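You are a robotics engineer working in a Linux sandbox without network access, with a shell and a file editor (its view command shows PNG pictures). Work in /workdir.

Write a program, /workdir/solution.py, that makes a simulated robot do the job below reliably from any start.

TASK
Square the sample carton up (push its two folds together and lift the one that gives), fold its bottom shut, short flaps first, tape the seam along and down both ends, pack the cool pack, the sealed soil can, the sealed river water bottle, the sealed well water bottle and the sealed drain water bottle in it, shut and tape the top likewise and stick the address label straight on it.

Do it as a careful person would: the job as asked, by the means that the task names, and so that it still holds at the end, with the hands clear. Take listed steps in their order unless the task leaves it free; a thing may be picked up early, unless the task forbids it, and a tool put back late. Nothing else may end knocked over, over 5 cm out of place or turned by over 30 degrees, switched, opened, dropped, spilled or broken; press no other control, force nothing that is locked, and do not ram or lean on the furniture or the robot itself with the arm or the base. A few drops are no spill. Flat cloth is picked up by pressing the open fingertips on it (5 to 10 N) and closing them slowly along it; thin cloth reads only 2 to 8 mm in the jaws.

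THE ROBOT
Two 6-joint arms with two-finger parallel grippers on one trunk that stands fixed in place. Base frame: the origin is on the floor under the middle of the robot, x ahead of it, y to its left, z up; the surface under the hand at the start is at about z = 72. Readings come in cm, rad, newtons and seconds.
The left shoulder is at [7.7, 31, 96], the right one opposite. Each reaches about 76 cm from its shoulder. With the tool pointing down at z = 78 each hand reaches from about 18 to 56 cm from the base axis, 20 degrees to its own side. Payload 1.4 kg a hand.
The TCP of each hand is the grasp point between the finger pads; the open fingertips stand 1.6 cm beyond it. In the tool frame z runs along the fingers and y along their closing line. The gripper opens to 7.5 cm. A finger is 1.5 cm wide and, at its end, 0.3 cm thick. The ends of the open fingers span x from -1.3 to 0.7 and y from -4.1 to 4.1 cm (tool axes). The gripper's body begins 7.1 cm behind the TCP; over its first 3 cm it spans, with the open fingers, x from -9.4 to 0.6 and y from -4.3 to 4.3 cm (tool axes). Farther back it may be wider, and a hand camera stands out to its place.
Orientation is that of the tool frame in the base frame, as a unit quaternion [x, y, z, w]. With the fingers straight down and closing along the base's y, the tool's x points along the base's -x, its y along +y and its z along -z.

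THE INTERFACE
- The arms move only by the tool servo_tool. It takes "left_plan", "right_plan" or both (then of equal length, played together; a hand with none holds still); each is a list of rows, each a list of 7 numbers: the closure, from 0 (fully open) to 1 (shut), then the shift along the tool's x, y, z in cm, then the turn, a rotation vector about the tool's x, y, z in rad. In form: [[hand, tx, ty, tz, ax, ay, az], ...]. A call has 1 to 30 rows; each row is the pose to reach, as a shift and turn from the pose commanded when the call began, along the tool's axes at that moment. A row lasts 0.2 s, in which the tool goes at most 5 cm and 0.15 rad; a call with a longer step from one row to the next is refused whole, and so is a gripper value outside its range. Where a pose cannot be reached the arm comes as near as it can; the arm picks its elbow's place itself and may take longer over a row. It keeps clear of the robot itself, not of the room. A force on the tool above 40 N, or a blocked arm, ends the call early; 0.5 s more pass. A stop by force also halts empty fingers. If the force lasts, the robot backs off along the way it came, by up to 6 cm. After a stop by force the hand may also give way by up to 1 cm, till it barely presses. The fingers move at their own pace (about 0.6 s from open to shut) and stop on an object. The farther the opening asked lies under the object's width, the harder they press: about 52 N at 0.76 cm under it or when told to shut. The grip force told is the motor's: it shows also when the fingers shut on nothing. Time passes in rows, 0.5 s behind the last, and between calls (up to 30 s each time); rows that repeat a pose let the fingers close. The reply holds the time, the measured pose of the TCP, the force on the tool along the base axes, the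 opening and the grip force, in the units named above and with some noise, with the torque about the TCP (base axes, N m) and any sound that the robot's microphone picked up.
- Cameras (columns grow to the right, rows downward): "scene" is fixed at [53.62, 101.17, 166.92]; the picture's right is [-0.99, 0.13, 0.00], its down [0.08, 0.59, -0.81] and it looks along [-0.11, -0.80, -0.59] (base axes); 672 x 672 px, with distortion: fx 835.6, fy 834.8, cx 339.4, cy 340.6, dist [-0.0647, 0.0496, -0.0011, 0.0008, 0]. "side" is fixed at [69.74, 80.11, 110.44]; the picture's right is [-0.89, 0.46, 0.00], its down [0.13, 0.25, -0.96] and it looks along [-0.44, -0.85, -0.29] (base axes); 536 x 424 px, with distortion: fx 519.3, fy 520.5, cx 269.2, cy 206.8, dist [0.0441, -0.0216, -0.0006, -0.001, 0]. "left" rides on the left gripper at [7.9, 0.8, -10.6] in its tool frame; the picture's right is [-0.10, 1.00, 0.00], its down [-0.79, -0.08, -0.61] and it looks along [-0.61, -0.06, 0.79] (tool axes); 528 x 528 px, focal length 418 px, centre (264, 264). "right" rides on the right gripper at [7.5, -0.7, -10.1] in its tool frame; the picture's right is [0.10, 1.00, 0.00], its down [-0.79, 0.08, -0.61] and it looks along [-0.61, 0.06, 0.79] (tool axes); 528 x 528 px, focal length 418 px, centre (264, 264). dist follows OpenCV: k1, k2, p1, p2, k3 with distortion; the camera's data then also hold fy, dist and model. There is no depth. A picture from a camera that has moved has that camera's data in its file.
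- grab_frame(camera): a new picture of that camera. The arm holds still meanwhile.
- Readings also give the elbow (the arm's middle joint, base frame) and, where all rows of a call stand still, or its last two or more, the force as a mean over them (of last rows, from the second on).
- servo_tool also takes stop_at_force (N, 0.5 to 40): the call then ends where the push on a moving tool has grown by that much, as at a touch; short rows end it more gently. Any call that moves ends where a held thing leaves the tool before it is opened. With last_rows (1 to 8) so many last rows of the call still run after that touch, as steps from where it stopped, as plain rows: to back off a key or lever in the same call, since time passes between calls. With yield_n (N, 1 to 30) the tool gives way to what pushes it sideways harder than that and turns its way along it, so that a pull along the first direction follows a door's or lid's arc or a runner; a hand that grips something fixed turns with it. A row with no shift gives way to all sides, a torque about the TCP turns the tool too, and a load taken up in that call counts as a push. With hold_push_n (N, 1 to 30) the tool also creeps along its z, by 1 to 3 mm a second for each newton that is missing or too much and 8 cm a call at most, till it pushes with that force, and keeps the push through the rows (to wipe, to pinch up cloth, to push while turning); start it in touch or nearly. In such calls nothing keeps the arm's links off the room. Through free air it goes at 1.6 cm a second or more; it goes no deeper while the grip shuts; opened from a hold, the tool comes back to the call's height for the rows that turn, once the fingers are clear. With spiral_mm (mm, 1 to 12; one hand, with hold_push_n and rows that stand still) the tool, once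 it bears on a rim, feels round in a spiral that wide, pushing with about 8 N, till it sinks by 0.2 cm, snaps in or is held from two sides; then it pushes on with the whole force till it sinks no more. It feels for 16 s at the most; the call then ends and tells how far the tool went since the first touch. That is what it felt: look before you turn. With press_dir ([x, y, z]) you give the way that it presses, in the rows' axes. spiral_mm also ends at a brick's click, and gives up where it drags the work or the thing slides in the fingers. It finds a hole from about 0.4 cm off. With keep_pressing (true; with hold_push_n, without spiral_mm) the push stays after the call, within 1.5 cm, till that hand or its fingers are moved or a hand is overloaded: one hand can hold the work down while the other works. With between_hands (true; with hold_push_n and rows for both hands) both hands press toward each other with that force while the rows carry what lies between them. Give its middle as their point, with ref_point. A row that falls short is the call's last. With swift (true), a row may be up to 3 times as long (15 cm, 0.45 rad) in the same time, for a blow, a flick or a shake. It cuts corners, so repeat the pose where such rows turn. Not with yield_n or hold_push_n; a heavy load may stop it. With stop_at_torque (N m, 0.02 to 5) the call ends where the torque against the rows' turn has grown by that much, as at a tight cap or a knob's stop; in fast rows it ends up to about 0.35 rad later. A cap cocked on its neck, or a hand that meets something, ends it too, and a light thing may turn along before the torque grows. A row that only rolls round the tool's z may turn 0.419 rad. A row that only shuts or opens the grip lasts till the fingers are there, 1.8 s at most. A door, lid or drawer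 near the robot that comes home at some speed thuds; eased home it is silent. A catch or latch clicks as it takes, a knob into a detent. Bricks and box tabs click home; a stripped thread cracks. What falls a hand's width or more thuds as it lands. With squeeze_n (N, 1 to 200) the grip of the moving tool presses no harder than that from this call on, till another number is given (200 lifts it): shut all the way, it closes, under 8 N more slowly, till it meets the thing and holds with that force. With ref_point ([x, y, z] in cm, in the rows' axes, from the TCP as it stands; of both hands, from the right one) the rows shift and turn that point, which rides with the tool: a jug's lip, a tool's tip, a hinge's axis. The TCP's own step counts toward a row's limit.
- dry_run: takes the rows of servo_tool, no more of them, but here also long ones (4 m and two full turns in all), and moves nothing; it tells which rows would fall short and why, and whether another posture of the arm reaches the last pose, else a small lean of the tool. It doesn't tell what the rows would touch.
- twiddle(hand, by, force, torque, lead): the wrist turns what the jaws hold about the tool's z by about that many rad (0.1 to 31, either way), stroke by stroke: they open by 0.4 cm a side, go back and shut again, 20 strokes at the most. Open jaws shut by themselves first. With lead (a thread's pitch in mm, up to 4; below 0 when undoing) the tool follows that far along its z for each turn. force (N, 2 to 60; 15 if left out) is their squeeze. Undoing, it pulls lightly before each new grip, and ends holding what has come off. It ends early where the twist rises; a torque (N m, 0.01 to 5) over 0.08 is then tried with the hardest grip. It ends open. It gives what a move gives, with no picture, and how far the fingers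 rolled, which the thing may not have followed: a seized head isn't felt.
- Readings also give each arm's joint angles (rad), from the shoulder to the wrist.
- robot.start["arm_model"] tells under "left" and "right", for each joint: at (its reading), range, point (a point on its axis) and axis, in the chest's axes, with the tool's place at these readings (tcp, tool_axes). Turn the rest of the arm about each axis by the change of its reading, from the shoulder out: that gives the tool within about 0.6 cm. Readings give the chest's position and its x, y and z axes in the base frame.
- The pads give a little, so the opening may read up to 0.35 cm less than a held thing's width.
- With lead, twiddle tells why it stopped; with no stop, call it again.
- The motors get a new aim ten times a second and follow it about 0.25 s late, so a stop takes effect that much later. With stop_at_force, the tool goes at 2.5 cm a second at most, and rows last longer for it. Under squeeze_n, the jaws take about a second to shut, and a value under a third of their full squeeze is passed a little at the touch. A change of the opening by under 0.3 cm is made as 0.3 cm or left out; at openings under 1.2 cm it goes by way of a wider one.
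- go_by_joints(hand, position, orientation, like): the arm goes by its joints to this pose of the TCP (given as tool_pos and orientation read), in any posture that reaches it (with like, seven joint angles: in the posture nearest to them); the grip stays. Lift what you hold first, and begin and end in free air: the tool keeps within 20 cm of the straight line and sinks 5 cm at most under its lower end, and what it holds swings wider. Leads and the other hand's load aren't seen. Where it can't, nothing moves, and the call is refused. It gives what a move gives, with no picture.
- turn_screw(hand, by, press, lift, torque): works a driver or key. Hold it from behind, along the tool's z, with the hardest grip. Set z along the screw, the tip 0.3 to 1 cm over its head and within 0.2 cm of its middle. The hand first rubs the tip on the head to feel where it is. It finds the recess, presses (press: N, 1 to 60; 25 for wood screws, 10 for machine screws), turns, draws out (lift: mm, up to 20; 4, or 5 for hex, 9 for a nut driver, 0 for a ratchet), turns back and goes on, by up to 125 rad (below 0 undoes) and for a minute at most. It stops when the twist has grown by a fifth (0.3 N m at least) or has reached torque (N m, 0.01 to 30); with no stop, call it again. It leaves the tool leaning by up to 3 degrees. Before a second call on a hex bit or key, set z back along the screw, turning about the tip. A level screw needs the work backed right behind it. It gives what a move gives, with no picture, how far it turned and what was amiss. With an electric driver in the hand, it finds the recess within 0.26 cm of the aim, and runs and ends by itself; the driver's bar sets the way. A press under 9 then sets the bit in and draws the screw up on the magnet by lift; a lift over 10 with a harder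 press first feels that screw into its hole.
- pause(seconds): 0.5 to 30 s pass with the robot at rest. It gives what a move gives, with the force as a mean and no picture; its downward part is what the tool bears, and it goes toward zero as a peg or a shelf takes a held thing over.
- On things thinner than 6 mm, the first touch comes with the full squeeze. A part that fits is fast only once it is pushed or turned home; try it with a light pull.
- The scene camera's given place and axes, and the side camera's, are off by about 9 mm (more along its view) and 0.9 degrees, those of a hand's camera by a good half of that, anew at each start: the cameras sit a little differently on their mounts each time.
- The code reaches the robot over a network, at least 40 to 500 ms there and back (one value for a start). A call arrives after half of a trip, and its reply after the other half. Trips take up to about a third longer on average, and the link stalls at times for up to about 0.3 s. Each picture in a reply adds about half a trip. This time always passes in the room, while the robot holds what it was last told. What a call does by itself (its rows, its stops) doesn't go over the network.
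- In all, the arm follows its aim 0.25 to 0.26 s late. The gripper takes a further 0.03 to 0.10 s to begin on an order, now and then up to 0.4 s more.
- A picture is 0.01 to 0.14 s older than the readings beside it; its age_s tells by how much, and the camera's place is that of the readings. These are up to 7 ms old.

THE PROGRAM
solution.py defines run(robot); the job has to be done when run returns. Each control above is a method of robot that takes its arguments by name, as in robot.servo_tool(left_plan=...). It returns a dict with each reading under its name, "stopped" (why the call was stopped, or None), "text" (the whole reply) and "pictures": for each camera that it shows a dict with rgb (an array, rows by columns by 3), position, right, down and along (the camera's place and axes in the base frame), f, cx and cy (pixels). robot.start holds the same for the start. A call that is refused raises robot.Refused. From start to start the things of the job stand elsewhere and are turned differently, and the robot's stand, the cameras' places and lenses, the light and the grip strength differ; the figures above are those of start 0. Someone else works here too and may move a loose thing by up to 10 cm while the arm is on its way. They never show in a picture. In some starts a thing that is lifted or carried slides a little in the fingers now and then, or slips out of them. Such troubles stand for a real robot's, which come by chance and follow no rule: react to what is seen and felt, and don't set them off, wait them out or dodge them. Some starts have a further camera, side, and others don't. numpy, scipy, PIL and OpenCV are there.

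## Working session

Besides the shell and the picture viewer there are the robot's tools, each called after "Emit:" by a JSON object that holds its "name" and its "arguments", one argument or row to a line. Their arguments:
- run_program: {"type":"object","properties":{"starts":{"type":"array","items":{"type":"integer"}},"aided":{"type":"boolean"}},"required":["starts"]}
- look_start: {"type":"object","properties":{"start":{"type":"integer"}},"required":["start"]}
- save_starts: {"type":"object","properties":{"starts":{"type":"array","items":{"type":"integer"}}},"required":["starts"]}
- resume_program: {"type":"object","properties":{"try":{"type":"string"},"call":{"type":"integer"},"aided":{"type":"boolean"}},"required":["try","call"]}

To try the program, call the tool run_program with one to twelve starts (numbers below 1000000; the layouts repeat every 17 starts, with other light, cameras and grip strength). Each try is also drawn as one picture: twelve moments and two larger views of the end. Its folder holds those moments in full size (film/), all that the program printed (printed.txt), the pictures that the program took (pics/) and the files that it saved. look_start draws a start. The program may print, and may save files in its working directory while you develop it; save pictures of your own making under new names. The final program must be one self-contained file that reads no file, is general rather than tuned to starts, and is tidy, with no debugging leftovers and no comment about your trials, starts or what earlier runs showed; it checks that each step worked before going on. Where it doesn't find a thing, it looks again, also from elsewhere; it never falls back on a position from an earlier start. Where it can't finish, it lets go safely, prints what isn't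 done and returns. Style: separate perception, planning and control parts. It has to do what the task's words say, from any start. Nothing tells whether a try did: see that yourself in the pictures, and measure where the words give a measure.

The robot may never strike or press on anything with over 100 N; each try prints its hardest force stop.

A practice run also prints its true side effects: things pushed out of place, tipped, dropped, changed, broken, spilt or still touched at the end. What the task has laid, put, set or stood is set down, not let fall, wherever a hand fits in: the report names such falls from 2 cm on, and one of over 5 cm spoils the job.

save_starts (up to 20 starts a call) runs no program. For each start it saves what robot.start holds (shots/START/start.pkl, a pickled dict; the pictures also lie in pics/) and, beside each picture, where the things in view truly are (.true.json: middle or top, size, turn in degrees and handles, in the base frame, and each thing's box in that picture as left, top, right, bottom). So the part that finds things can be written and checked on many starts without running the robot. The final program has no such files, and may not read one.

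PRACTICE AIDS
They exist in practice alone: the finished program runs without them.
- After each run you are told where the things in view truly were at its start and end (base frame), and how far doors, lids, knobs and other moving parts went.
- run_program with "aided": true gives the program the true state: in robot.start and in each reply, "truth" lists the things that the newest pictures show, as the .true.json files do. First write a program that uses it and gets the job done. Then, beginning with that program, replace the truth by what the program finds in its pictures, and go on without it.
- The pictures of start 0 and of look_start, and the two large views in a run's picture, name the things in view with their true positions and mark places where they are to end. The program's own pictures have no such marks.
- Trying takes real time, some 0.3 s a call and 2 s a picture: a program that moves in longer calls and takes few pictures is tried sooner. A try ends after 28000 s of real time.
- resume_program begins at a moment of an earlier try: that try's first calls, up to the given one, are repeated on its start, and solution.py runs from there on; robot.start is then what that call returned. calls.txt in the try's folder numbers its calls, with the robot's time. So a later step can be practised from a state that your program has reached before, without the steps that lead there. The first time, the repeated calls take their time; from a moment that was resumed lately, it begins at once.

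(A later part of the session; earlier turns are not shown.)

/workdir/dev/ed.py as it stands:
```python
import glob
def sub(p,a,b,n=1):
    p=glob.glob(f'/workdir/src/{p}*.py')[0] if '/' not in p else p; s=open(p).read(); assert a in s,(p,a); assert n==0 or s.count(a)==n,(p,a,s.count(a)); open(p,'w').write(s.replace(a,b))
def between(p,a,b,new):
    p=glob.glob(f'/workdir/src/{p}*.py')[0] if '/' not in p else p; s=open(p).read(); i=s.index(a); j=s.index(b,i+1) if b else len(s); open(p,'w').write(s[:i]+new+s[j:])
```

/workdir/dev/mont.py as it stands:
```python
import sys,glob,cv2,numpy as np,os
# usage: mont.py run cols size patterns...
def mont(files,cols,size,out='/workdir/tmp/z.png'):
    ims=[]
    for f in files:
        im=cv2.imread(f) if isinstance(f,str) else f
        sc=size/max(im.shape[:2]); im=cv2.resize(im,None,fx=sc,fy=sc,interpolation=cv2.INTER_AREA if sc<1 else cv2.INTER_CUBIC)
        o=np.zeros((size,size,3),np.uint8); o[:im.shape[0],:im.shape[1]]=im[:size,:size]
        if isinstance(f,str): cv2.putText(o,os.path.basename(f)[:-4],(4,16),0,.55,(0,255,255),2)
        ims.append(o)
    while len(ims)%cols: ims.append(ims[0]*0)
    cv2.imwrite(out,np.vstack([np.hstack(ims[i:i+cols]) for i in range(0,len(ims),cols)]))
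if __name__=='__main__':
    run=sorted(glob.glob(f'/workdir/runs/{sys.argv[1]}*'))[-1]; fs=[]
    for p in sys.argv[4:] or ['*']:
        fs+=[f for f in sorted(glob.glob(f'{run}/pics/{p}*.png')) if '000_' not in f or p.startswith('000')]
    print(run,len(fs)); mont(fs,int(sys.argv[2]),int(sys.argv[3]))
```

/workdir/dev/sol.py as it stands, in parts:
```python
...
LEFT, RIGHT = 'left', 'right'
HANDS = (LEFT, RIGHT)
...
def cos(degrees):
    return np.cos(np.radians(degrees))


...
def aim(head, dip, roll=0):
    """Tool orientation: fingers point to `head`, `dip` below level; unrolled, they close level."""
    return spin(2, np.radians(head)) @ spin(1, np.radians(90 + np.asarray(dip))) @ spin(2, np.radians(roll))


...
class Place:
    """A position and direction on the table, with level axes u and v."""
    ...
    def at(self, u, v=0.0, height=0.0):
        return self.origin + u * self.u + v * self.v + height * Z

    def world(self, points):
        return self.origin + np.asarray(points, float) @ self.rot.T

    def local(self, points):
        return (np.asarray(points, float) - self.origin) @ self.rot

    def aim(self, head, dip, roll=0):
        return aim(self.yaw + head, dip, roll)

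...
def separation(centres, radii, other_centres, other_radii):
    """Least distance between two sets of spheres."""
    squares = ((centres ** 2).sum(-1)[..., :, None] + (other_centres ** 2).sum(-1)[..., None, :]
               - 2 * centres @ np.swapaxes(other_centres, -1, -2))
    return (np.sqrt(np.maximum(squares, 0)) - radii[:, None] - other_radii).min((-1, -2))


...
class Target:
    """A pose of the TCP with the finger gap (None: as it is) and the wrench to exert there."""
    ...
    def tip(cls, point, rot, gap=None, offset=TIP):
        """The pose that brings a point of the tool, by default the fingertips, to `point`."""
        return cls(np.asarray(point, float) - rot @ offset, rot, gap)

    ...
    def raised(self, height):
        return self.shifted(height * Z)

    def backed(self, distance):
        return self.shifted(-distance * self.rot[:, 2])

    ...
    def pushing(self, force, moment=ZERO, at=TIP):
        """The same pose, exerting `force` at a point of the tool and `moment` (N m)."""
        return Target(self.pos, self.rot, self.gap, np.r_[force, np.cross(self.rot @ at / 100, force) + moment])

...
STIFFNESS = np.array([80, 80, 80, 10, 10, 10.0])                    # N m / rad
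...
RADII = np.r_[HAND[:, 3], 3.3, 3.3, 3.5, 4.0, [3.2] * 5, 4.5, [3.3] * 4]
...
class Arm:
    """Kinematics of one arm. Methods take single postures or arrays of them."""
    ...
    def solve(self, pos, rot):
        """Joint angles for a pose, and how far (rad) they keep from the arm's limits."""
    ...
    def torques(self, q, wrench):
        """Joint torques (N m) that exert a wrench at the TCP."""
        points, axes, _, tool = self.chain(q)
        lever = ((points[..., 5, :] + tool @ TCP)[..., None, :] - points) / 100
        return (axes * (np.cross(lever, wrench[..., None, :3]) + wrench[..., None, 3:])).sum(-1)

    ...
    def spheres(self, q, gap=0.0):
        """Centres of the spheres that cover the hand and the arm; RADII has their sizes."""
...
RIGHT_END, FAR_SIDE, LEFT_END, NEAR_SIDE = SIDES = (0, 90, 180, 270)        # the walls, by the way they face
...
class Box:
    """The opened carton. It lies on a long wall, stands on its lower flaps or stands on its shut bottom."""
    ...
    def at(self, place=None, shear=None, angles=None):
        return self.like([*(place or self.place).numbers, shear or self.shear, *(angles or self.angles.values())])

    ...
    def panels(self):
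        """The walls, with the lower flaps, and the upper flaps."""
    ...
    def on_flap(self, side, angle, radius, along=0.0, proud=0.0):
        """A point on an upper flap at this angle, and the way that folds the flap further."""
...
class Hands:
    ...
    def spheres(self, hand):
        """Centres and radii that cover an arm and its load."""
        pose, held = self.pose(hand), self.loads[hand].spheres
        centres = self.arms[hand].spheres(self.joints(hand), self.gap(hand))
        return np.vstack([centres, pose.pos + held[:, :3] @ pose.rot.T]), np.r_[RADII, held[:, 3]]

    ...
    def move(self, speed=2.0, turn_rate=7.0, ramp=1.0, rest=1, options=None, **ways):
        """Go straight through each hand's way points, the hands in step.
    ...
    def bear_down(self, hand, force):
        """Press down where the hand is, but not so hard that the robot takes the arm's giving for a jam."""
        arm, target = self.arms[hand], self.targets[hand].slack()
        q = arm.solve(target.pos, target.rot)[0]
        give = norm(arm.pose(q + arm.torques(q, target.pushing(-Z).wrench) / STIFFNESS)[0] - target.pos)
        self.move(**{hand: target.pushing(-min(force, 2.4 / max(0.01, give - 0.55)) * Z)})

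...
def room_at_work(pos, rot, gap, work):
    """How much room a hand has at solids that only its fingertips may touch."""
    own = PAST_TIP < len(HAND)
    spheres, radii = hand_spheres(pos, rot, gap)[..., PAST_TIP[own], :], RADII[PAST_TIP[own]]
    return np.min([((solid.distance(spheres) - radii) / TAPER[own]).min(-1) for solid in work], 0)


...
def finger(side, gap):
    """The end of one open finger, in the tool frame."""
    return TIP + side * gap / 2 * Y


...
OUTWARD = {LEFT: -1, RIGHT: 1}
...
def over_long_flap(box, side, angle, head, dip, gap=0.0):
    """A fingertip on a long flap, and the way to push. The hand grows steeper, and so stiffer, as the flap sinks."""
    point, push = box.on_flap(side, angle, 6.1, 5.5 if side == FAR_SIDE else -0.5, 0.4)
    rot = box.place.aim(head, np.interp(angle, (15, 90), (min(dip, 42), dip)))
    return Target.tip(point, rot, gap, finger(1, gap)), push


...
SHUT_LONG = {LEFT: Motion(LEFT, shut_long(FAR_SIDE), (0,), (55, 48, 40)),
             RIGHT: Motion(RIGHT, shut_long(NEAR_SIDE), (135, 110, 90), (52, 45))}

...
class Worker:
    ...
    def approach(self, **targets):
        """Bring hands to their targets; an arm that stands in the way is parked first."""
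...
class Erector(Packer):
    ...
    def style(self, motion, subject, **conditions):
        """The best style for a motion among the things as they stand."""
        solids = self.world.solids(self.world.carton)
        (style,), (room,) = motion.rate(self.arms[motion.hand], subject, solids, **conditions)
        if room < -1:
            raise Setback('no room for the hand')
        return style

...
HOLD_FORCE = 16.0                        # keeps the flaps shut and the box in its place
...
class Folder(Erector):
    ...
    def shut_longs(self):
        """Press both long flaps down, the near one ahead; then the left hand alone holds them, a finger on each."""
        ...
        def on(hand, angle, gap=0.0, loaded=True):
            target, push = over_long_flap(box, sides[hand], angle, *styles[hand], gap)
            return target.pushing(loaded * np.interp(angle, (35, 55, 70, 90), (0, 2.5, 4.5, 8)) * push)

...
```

```bash
cd /workdir; cut -c1-220 runs/086_start0/log.txt | head -9; cat > tmp/f3.py <<'EOF'
import sys; sys.path.insert(0,'/workdir/dev')
from sol import *
arms={h:Arm(h) for h in HANDS}; L,R=arms[LEFT],arms[RIGHT]
def on(box,side,u,angle,head,dip,gap,arm,roll=0):
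    point, push = box.on_flap(side, angle, 6.1, -u if side == FAR_SIDE else u, 0.4)
    t=Target.tip(point, box.place.aim(head, np.interp(angle, (15, 90), (min(dip, 42), dip)),roll), gap, finger(1, gap)).pushing(np.interp(angle, (35, 55, 70, 90), (0, 2.5, 4.5, 8))*push)
    q,lee=arm.solve(t.pos,t.rot); qc=q+arm.torques(q,t.wrench)/STIFFNESS
    return arm.spheres(q,gap),arm.spheres(qc,gap),lee
box=Box(Place(42,-12,-60),90)
for ul,ur in ((-5.5,-.5),(-6,1),(-5,1),(-5,2.5),(-6,2.5)):
  for head,dip in ((135,52),(135,45),(150,45),(135,38),(160,52)):
    out=[]
    for al,ar,g in ((52,62,0),(66,90,5.8),(90,90,5.8)):
        a=on(box,FAR_SIDE,ul,al,0,55,g,L); b=on(box,NEAR_SIDE,ur,ar,head,dip,0,R)
        out.append('%.1f/%.1f'%(separation(a[0],RADII,b[0],RADII),separation(a[1],RADII,b[1],RADII)))
    print(ul,ur,head,dip,*out,'lee %.2f'%b[2],end=' || ')
  print()
EOF
python3 tmp/f3.py
```

```text
resume (np.float64(0.04611941023040326), '/workdir/runs/079_start0/state/226.pkl', 226)
#227 approach:2122 L 46,-4,101 e-0.1,0.0,-1.4 a2 g0.0 
   T [35.4, -15.6, 85.1] yaw -61 tilt 90 | Bb=33 Bw=91 Fb=38 Lb=87 Lw=89 Rb=86
#228 approach:2122 L 46,-4,101 e0.1,-0.1,-0.8 a1 g0.0 
#229 approach:2122 R 36,-15,101 e0.1,0.1,0.1 a1 g0.0 
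#230 shut_longs:2586 L 46,-4,96 e-0.2,0.0,-0.1 a0 g0.0 | R 36,-15,96 e0.0,0.1,0.2 a1 g0.0 
#231 shut_longs:2587 L 39,-8,91 e2.5,1.7,2.9 a5 g5.8 F-0,-0,-8 | R 40,-13,91 e-1.0,-0.3,0.1 a3 g0.0 F0,0,-8 
   T [34.5, -16.7, 85.1] yaw -58 tilt 90 | Bb=71 Bt=-3 Fb=90 Lb=90 Rb=90
#232 bear_down:726 L 39,-8,91 e2.3,1.6,2.5 a5 g5.8 F0,0,-16 
-5.5 -0.5 135 52 1.5/1.3 -2.3/-1.5 -2.5/-0.4 lee 0.90 || -5.5 -0.5 135 45 2.3/2.1 -1.6/-0.7 -1.6/0.3 lee 0.87 || -5.5 -0.5 150 45 2.0/1.6 -0.9/-0.1 -1.1/0.6 lee 0.73 || -5.5 -0.5 135 38 3.4/3.2 -0.3/0.5 -1.0/1.0 lee 0.75 || -5.5 -0.5 160 52 1.1/0.6 -1.7/-0.9 -1.6/-0.3 lee 0.50 || 
-6 1 135 52 3.1/2.6 -0.7/0.1 -0.6/1.4 lee 0.87 || -6 1 135 45 3.9/3.4 0.2/1.1 -0.2/2.2 lee 0.85 || -6 1 150 45 3.5/3.4 1.0/1.8 0.4/2.5 lee 0.68 || -6 1 135 38 4.9/4.5 1.4/2.2 0.6/2.7 lee 0.73 || -6 1 160 52 2.5/2.3 0.1/1.1 -0.2/1.6 lee 0.46 || 
-5 1 135 52 2.3/2.0 -1.5/-0.8 -1.5/0.5 lee 0.87 || -5 1 135 45 3.1/2.8 -0.7/0.1 -1.0/1.3 lee 0.85 || -5 1 150 45 2.7/2.5 0.0/0.8 -0.4/1.5 lee 0.68 || -5 1 135 38 4.2/3.9 0.5/1.3 -0.2/1.8 lee 0.73 || -5 1 160 52 1.7/1.4 -0.8/0.1 -1.0/0.6 lee 0.46 || 
-5 2.5 135 52 3.4/2.9 -0.3/0.5 -0.3/1.9 lee 0.84 || -5 2.5 135 45 4.1/3.7 0.7/1.5 0.2/2.7 lee 0.84 || -5 2.5 150 45 3.9/3.9 1.4/2.3 0.9/3.0 lee 0.63 || -5 2.5 135 38 5.2/4.8 1.9/2.6 1.1/3.2 lee 0.71 || -5 2.5 160 52 2.9/2.7 0.6/1.5 0.2/2.1 lee 0.42 || 
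-6 2.5 135 52 4.0/3.6 0.7/1.5 0.4/2.8 lee 0.84 || -6 2.5 135 45 4.8/4.5 1.6/2.5 1.1/3.5 lee 0.84 || -6 2.5 150 45 4.8/4.8 2.4/3.3 1.8/3.8 lee 0.63 || -6 2.5 135 38 5.9/5.6 2.8/3.6 2.1/4.1 lee 0.71 || -6 2.5 160 52 3.7/3.7 1.6/2.5 1.0/3.1 lee 0.42 || 
```

```bash
cd /workdir/dev; python3 - <<'EOF'
from ed import *
sub('f_',"5.5 if side == FAR_SIDE else -0.5, 0.4)","6 if side == FAR_SIDE else 3.5, 0.4)")
sub('f_',"(135, 110, 90), (52, 45))","(145, 130, 110), (38, 46))")
sub('m_',"""            return target.pushing(loaded * np.interp(angle, (35, 55, 70, 90), (0, 2.5, 4.5, 8)) * push)""","""            push = push - OUTWARD[hand] * cos(angle) * box.place.u
            return target.pushing(loaded * np.interp(angle, (35, 55, 70, 90), (0, 2.5, 4.5, 8)) * push)""")
EOF
./build
```

```text
(no output)
```

Emit:
{"name": "resume_program", "arguments": {
  "try": "079_start0",
  "call": 226,
  "aided": true
}}

```text
start 0: the program ran to its end; ended at 583 s after 8 calls; force stops 1, the hardest at 40 N; side effects: pk carton back bottom is still touched; pk carton front bottom is still touched; picture: runs/087_start0/film.png
truly, at the start (base frame, cm): sample carton middle [33.1, -17.5, 72.2], turned -135.0 degrees; cool pack middle [42.3, 8.6, 73.2], turned 6.0 degrees; sample carton inside top [29.9, -14.4, 80.3], turned -135.0 degrees; sealed soil can middle [56.1, 17.0, 73.6], turned 168.0 degrees; sealed river water bottle middle [47.8, 19.6, 75.8], turned -160.0 degrees; sealed well water bottle middle [51.8, 4.6, 75.8], turned -162.0 degrees; sealed drain water bottle middle [63.6, 8.0, 75.8], turned 31.0 degrees; address label middle [61.7, -6.6, 79.5], turned -135.0 degrees; sample carton left top flap middle [41.8, -21.2, 72.8], turned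 to 0.0 degrees (shut 90.0, open 0.0); sample carton front top flap middle [39.5, -24.0, 72.2], turned to 0.0 degrees (shut 90.0, open 0.0); sample carton left wall middle [35.6, -15.1, 72.8], turned to 2.0 degrees (shut 90.0, open 0.0); sample carton back top flap middle [28.2, -35.3, 73.1], turned to 0.0 degrees (shut 90.0, open 0.0); sample carton left bottom flap middle [29.4, -8.9, 72.8], turned to 0.0 degrees (shut 90.0, open 0.0); sample carton back wall middle [21.8, -28.8, 73.1], turned to 178.0 degrees (shut 90.0, open 0.0); sample carton front bottom flap middle [26.6, -11.1, 72.2], turned to 0.0 degrees (shut 90.0, open 0.0); sample carton back bottom flap middle [15.3, -22.4, 73.1], turned to 0.0 degrees (shut 90.0, open 0.0)
truly, at the end (base frame, cm): sample carton middle [34.0, -18.2, 85.1], turned -49.0 degrees; cool pack middle [64.6, -33.7, 73.2], turned 41.0 degrees; sealed soil can middle [56.1, 17.0, 73.6], turned 168.0 degrees; sealed river water bottle middle [47.8, 19.6, 75.8], turned -160.0 degrees; sealed well water bottle middle [48.0, 13.6, 75.8], turned -166.0 degrees; sealed drain water bottle middle [63.6, 8.0, 75.8], turned 31.0 degrees; address label middle [61.7, -6.6, 79.5], turned -135.0 degrees; sample carton right bottom flap middle [45.5, -18.8, 89.8], turned to 89.7 degrees (shut 90.0, open 0.0); sample carton left bottom flap middle [35.3, -7.4, 89.9], turned to 89.5 degrees (shut 90.0, open 0.0); sample carton front bottom flap middle [37.1, -15.5, 90.8], turned to 81.2 degrees (shut 90.0, open 0.0); sample carton back bottom flap middle [43.8, -10.7, 90.4], turned to 87.5 degrees (shut 90.0, open 0.0); sample carton back wall middle [46.8, -8.0, 85.1], turned to 92.4 degrees (shut 90.0, open 0.0); sample carton left wall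 middle [32.8, -4.2, 85.1], turned to 87.6 degrees (shut 90.0, open 0.0); sample carton right wall middle [48.0, -21.9, 85.1], turned to 87.6 degrees (shut 90.0, open 0.0); sample carton left top flap middle [32.8, -4.1, 76.4], turned to -1.2 degrees (shut 90.0, open 0.0); sample carton back top flap middle [46.9, -8.0, 76.0], turned to -0.5 degrees (shut 90.0, open 0.0)
truly, parts that move: sample carton left top flap turns from 90 (shut) to 0 (open) degrees: 0 at the start, -1.2 to 0 on the way, -1.2 at the end; sample carton front top flap turns from 90 (shut) to 0 (open) degrees: 0 at the start, 0 to 0 on the way, 0 at the end; sample carton left wall turns from 90 (shut) to 0 (open) degrees: 2 at the start, 2 to 89.4 on the way, 87.6 at the end; sample carton back top flap turns from 90 (shut) to 0 (open) degrees: 0 at the start, -0.5 to 1.2 on the way, -0.5 at the end; sample carton left bottom flap turns from 90 (shut) to 0 (open) degrees: 0 at the start, 0 to 90 on the way, 89.5 at the end; sample carton back wall turns from 90 (shut) to 0 (open) degrees: 178 at the start, 90.6 to 178 on the way, 92.4 at the end; sample carton front bottom flap turns from 90 (shut) to 0 (open) degrees: 0 at the start, 0 to 90.3 on the way, 81.2 at the end; sample carton back bottom flap turns from 90 (shut) to 0 (open) degrees: 0 at the start, 0 to 87.6 on the way, 87.5 at the end
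ABORT   File "/workdir/dev/devrun.py", line 21, in send
    try: _send(s,rows,opt)
         ~~~~~^^^^^^^^^^^^
  File "/workdir/dev/sol.py", line 798, in send
    raise Stopped(trouble)
sol.Stopped: stopped in row 11 (left hand): the force on the tool passed its limit at 40 N (the readings are from after the stop); the commanded pose is now the measured one
```

```bash
cd /workdir; cut -c1-220 runs/087_start0/log.txt | sed -n 6,12p;  rm -f tmp/z.png; python3 - <<'EOF'
import sys; sys.path.insert(0,'dev')
from mont import *
r='runs/087_start0/'
fs=sorted(glob.glob(r+'pics/*scene.png')); print(fs)
mont([cv2.imread(fs[-1])[170:450,260:540],cv2.imread(r+'film/'+sorted(os.listdir(r+'film'))[-1])[50:300,80:330]],2,600)
EOF
```

```text
#230 shut_longs:2587 L 45,-4,96 e-0.2,-0.0,0.0 a0 g0.0 | R 38,-18,96 e0.0,0.1,0.0 a1 g0.0 
#231 shut_longs:2588 L 39,-7,91 e1.2,-0.1,1.7 a3 g5.7 F-0,-0,-8 | R 42,-16,91 e0.0,0.4,0.1 a1 g0.0 F0,0,-8 
   T [33.3, -17.8, 85.1] yaw -52 tilt 90 | Bb=80 Bw=92 Fb=90 Lb=90 Lw=88 Rb=90
#232 bear_down:726 L 39,-7,91 e1.1,-0.0,1.7 a3 g5.7 F0,0,-16 
#233 shut_longs:2591 R 41,-22,96 e1.0,6.1,-3.7 a2 g0.0 STOP stopped in row 11 (left hand): the force on the tool passed its limit at 40 N (the reading
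   T [34.0, -18.2, 85.1] yaw -49 tilt 90 | Bb=88 Fb=81
ABORT   File "/workdir/dev/devrun.py", line 21, in send
['runs/087_start0/pics/285_scene.png']
```

View /workdir/tmp/z.png

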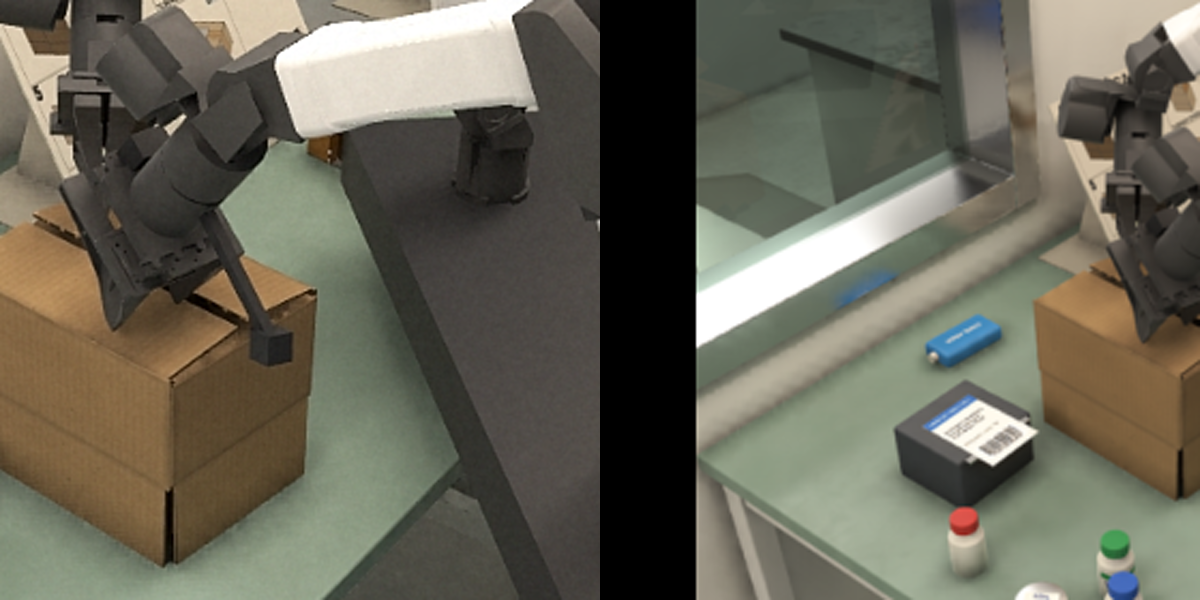

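```bash
cd /workdir/dev; python3 - <<'EOF'
from ed import *
between('f_','def over_long_flap','def shut_long','''def over_long_flap(box, side, angle, head, dip):
    """A fingertip on a long flap, and the way to push. The hand grows steeper, and so stiffer, as the flap sinks.

    On the far flap the hand is open and rolled, so that its other finger comes down on the near flap last.
    """
    along, gap, roll = (6, 5.6, np.interp(angle, (50, 90), (-45, 0))) if side == FAR_SIDE else (3, 0, 0)
    point, push = box.on_flap(side, angle, 5.9, along, 0.4)
    rot = box.place.aim(head, np.interp(angle, (15, 90), (min(dip, 42), dip)), roll)
    return Target.tip(point, rot, gap, finger(1, gap)), push


''')
between('m_','    def shut_longs',None,'''    def shut_longs(self):
        """Press both long flaps down; then the left hand alone holds them, a finger on each."""
        hands, box, sides = self.hands, self.world.carton, {LEFT: FAR_SIDE, RIGHT: NEAR_SIDE}
        styles = {hand: self.style(SHUT_LONG[hand], box) for hand in HANDS}

        def on(hand, angle, force=0.0):
            target, push = over_long_flap(box, sides[hand], angle, *styles[hand])
            return target.pushing(force * (push - OUTWARD[hand] * cos(angle) * box.place.u), at=finger(1, target.gap))

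        self.approach(**{hand: on(hand, 18).raised(5) for hand in HANDS})
        hands.move(**{hand: on(hand, 18) for hand in HANDS})
        hands.move(0.7, **{hand: [on(hand, *stop) for stop in ((38, 0.5), (55, 2.5), (70, 5), (80, 6), (89, 7))]
                           for hand in HANDS})
        hands.bear_down(LEFT, HOLD_FORCE)
        hands.move(1.2, right=[on(RIGHT, 90), on(RIGHT, 90).backed(8)])
        box.angles = dict.fromkeys(SIDES, 90.0)
''')
EOF
./build; cd ..; python3 - <<'EOF'
import sys; sys.path.insert(0,'/workdir/dev')
from sol import *
np.set_printoptions(precision=1,suppress=True)
box=Box(Place(42,-12,-60),90); L,R=Arm(LEFT),Arm(RIGHT)
for a in (18,38,55,70,80,89):
    t=over_long_flap(box,FAR_SIDE,a,0,55)[0]; r=over_long_flap(box,NEAR_SIDE,a,145,38)[0]
    print(a,[box.place.local(t.point(finger(s,t.gap)))-box.top*Z for s in (1,-1)],L.solve(t.pos,t.rot)[1],separation(L.spheres(L.solve(t.pos,t.rot)[0],t.gap),RADII,R.spheres(R.solve(r.pos,r.rot)[0],0),RADII), room_at_work(t.pos,t.rot,t.gap,box.at(angles=[90,a,90,a]).panels()))
EOF
```

```text
18 [array([-6. ,  6.7,  5.6]), array([-3.3,  2.8,  8.5])] 1.0398782268663758 10.678034355632468 1.313063841130707
38 [array([-6. ,  4.9,  4.7]), array([-3.2,  0.9,  7.5])] 1.0048524382209898 7.89689512625506 3.103317617927703
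55 [array([-6. ,  3.6,  3.5]), array([-3.3, -0.8,  5.9])] 0.9888197604198844 5.939132374890806 4.374025967214669
70 [array([-6. ,  2.8,  2.2]), array([-4.3, -2.4,  3.5])] 1.0077366488244746 2.9824924894374503 5.315407573975263
80 [array([-6. ,  2.4,  1.2]), array([-5.1, -3.1,  1.9])] 1.0103517513271263 2.0173062510889777 5.674111955946943
89 [array([-6. ,  2.3,  0.3]), array([-5.9, -3.3,  0.4])] 1.0169087115272473 2.6187002647534507 5.806522587535438
```

Emit:
{"name": "resume_program", "arguments": {
  "try": "079_start0",
  "call": 226,
  "aided": true
}}

```text
start 0: the program ran to its end; ended at 665 s after 36 calls; force stops 0; side effects: pk carton back bottom is still touched; pk gun is still touched; picture: runs/088_start0/film.png
truly, at the start (base frame, cm): sample carton middle [33.1, -17.5, 72.2], turned -135.0 degrees; cool pack middle [42.3, 8.6, 73.2], turned 6.0 degrees; sample carton inside top [29.9, -14.4, 80.3], turned -135.0 degrees; sealed soil can middle [56.1, 17.0, 73.6], turned 168.0 degrees; sealed river water bottle middle [47.8, 19.6, 75.8], turned -160.0 degrees; sealed well water bottle middle [51.8, 4.6, 75.8], turned -162.0 degrees; sealed drain water bottle middle [63.6, 8.0, 75.8], turned 31.0 degrees; address label middle [61.7, -6.6, 79.5], turned -135.0 degrees; sample carton left top flap middle [41.8, -21.2, 72.8], turned to 0.0 degrees (shut 90.0, open 0.0); sample carton front top flap middle [39.5, -24.0, 72.2], turned to 0.0 degrees (shut 90.0, open 0.0); sample carton left wall middle [35.6, -15.1, 72.8], turned to 2.0 degrees (shut 90.0, open 0.0); sample carton back top flap middle [28.2, -35.3, 73.1], turned to 0.0 degrees (shut 90.0, open 0.0); sample carton left bottom flap middle [29.4, -8.9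, 72.8], turned to 0.0 degrees (shut 90.0, open 0.0); sample carton back wall middle [21.8, -28.8, 73.1], turned to 178.0 degrees (shut 90.0, open 0.0); sample carton front bottom flap middle [26.6, -11.1, 72.2], turned to 0.0 degrees (shut 90.0, open 0.0); sample carton back bottom flap middle [15.3, -22.4, 73.1], turned to 0.0 degrees (shut 90.0, open 0.0)
truly, at the end (base frame, cm): sample carton middle [35.0, -16.2, 85.1], turned -59.0 degrees; cool pack middle [64.6, -33.7, 73.2], turned 41.0 degrees; sealed soil can middle [56.1, 17.0, 73.6], turned 168.0 degrees; sealed river water bottle middle [47.8, 19.6, 75.8], turned -160.0 degrees; sealed well water bottle middle [48.0, 13.6, 75.8], turned -166.0 degrees; sealed drain water bottle middle [63.6, 8.0, 75.8], turned 31.0 degrees; address label middle [61.7, -6.6, 79.5], turned -135.0 degrees; sample carton left bottom flap middle [38.0, -5.5, 89.8], turned to 90.0 degrees (shut 90.0, open 0.0); sample carton back bottom flap middle [45.5, -9.9, 90.2], turned to 90.3 degrees (shut 90.0, open 0.0); red tape gun middle [32.5, 1.7, 103.7], turned -57.0 degrees; sample carton back wall middle [49.0, -7.8, 85.1], turned to 90.4 degrees (shut 90.0, open 0.0); sample carton left wall middle [35.9, -2.0, 85.1], turned to 89.6 degrees (shut 90.0, open 0.0); sample carton front bottom flap middle [38.4, -14.1, 90.2], turned to 90.3 degrees (shut 90.0, open 0.0); sample carton back top flap middle [49.0, -7.8, 76.0], turned to 0.6 degrees (shut 90.0, open 0.0); sample carton left top flap middle [35.9, -1.9, 76.4], turned to -1.1 degrees (shut 90.0, open 0.0); label feeder middle [63.6, -8.4, 75.7], turned -135.0 degrees
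truly, parts that move: sample carton left top flap turns from 90 (shut) to 0 (open) degrees: 0 at the start, -1.2 to 0 on the way, -1.1 at the end; sample carton front top flap turns from 90 (shut) to 0 (open) degrees: 0 at the start, 0 to 0 on the way, 0 at the end; sample carton left wall turns from 90 (shut) to 0 (open) degrees: 2 at the start, 2 to 89.6 on the way, 89.6 at the end; sample carton back top flap turns from 90 (shut) to 0 (open) degrees: 0 at the start, 0 to 1.2 on the way, 0.6 at the end; sample carton left bottom flap turns from 90 (shut) to 0 (open) degrees: 0 at the start, 0 to 90 on the way, 90 at the end; sample carton back wall turns from 90 (shut) to 0 (open) degrees: 178 at the start, 90.4 to 178 on the way, 90.4 at the end; sample carton front bottom flap turns from 90 (shut) to 0 (open) degrees: 0 at the start, 0 to 90.3 on the way, 90.3 at the end; sample carton back bottom flap turns from 90 (shut) to 0 (open) degrees: 0 at the start, 0 to 90.3 on the way, 90.3 at the end
ABORT   File "/workdir/dev/devrun.py", line 21, in send
    try: _send(s,rows,opt)
         ~~~~~^^^^^^^^^^^^
  File "/workdir/dev/sol.py", line 798, in send
    raise Stopped(trouble)
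sol.Stopped: right hand out of reach, approached as far as the arm can
```

```bash
cd /workdir; cut -c1-200 runs/088_start0/log.txt | sed -n '6,$p' | grep -v "^  *File\|~~~"
```

```text
#230 shut_longs:2590 L 44,-6,97 e0.2,0.4,-0.0 a1 g5.6 | R 38,-18,96 e0.1,0.1,0.1 a1 g0.0 
#231 shut_longs:2591 L 39,-7,91 e0.4,-0.7,0.2 a2 g5.5 F-0,-0,-7 | R 41,-16,91 e0.2,0.4,0.0 a1 g0.0 F0,0,-7 
   T [35.0, -16.2, 85.1] yaw -59 tilt 90 | Bb=90 Fb=90 Lb=90 Rb=90
#232 bear_down:726 L 39,-7,91 e0.4,-0.8,0.4 a2 g5.6 F0,0,-16 
#233 shut_longs:2594 R 41,-22,96 e0.3,0.1,0.1 a1 g0.0 
#236 look_at:2153 R 34,-23,113 e-0.1,0.1,0.2 a1 g7.5 
   box  [ 41.4 -12.5 -60.9  91.8  90.   90.7  90.   89.9] err [-0.6 -0.5 -1.9  1.9  0.   0.4  0.  -0.4] (np.float64(1.0704225352112675), 2)
== checkpoint 237 shut t=588
#238 grasp_gun:2605 R 19,-55,91 e0.5,0.1,0.0 a1 g4.4 
#239 grasp_gun:2605 R -4,-54,79 e0.7,-0.3,-0.2 a1 g4.4 
#240 grasp_gun:2605 R -4,-54,79 e0.1,0.1,-0.1 a0 g4.4 
#243 grasp_gun:2608 R -4,-54,73 e0.1,0.2,0.5 a1 g4.4 
#244 grasp_gun:2609 R -4,-54,73 e-0.0,0.1,0.5 a1 g4.4 
#245 grasp_gun:2610 R -4,-54,73 e-0.2,-0.4,0.4 a0 g2.2 
#246 take_gun:2656 R -4,-54,86 e0.1,-0.5,-0.2 a0 g2.2 | roller 29.4,-48.4,-2.8 
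   off leafl[-1.  -0.2 -1. ] addre[-0.7 -0.4 -0.4] tape [-0.6  0.7 -1.4] cool [-0.6 -0.3 -1. ] soil [-0.4 -0.5  0. ] river[-0.3 -0.4  0. ] well [ 8.  -5.6  0. ] drain[-0.6 -0.5  0. ]
== checkpoint 247 take t=612
#248 tape_seam:2682 R 46,-43,100 e0.2,0.2,-0.4 a1 g2.2 | roller 18.3,-11.2,-6.9 
#249 tape_seam:2682 R 52,-26,105 e0.2,0.6,-0.4 a1 g2.2 | roller 16.5,0.3,-5.4 
#250 tape_seam:2682 R 52,-26,105 e0.3,-0.3,-0.3 a1 g2.2 | roller 17.4,-0.0,-5.3 
#251 roll:2670 R 50,-23,105 e-0.2,0.2,0.1 a1 g2.2 F-3,5,0 | roller 12.5,0.1,-4.9  heard: rip
#252 roll:2670 R 49,-22,107 e-0.0,-0.2,-0.3 a1 g2.2 F-3,5,0 | roller 12.5,-0.2,-2.8  heard: rip
#253 roll:2670 R 49,-22,110 e-1.4,3.0,0.8 a9 g2.2 F-3,5,0 | roller 6.9,0.5,0.9  heard: rip, rip
#254 roll:2670 R 48,-21,111 e-0.3,0.2,-0.3 a2 g2.2 F0,0,-6 | roller 9.2,-0.4,0.9  heard: rip
#255 roll:2670 R 45,-15,110 e0.2,-0.9,0.0 a2 g2.2 F0,0,-6 | roller 4.9,-0.4,0.9  heard: rip, rip, rip
#256 tape_seam:2691 L 44,-4,92 e0.2,0.2,-0.3 a1 g0.0 
#257 tape_seam:2691 L 44,-4,92 e0.2,0.2,-0.3 a1 g0.0 
#258 tape_seam:2692 L 44,-4,90 e0.3,-0.1,0.5 a2 g0.0 F0,0,-3 
#259 bear_down:726 L 44,-4,90 e0.4,-0.2,0.7 a2 g0.0 F0,0,-16 
#260 roll:2670 R 35,3,106 e0.4,-1.1,0.5 a2 g2.2 F0,0,-6 | roller -4.2,-0.4,1.0  heard: rip, rip, rip, rip, rip
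#261 roll:2670 R 32,8,105 e0.3,-1.1,-0.3 a1 g2.2 F0,0,-6 | roller -8.2,-0.5,0.7 STOP right hand out of reach, approached as far as the arm can right hand out of reach, approached as far as the arm can
ABORT   File "/workdir/dev/devrun.py", line 21, in send
    try: _send(s,rows,opt)
    raise Stopped(trouble)
sol.Stopped: right hand out of reach, approached as far as the arm can

== checkpoint 262 end t=664
```

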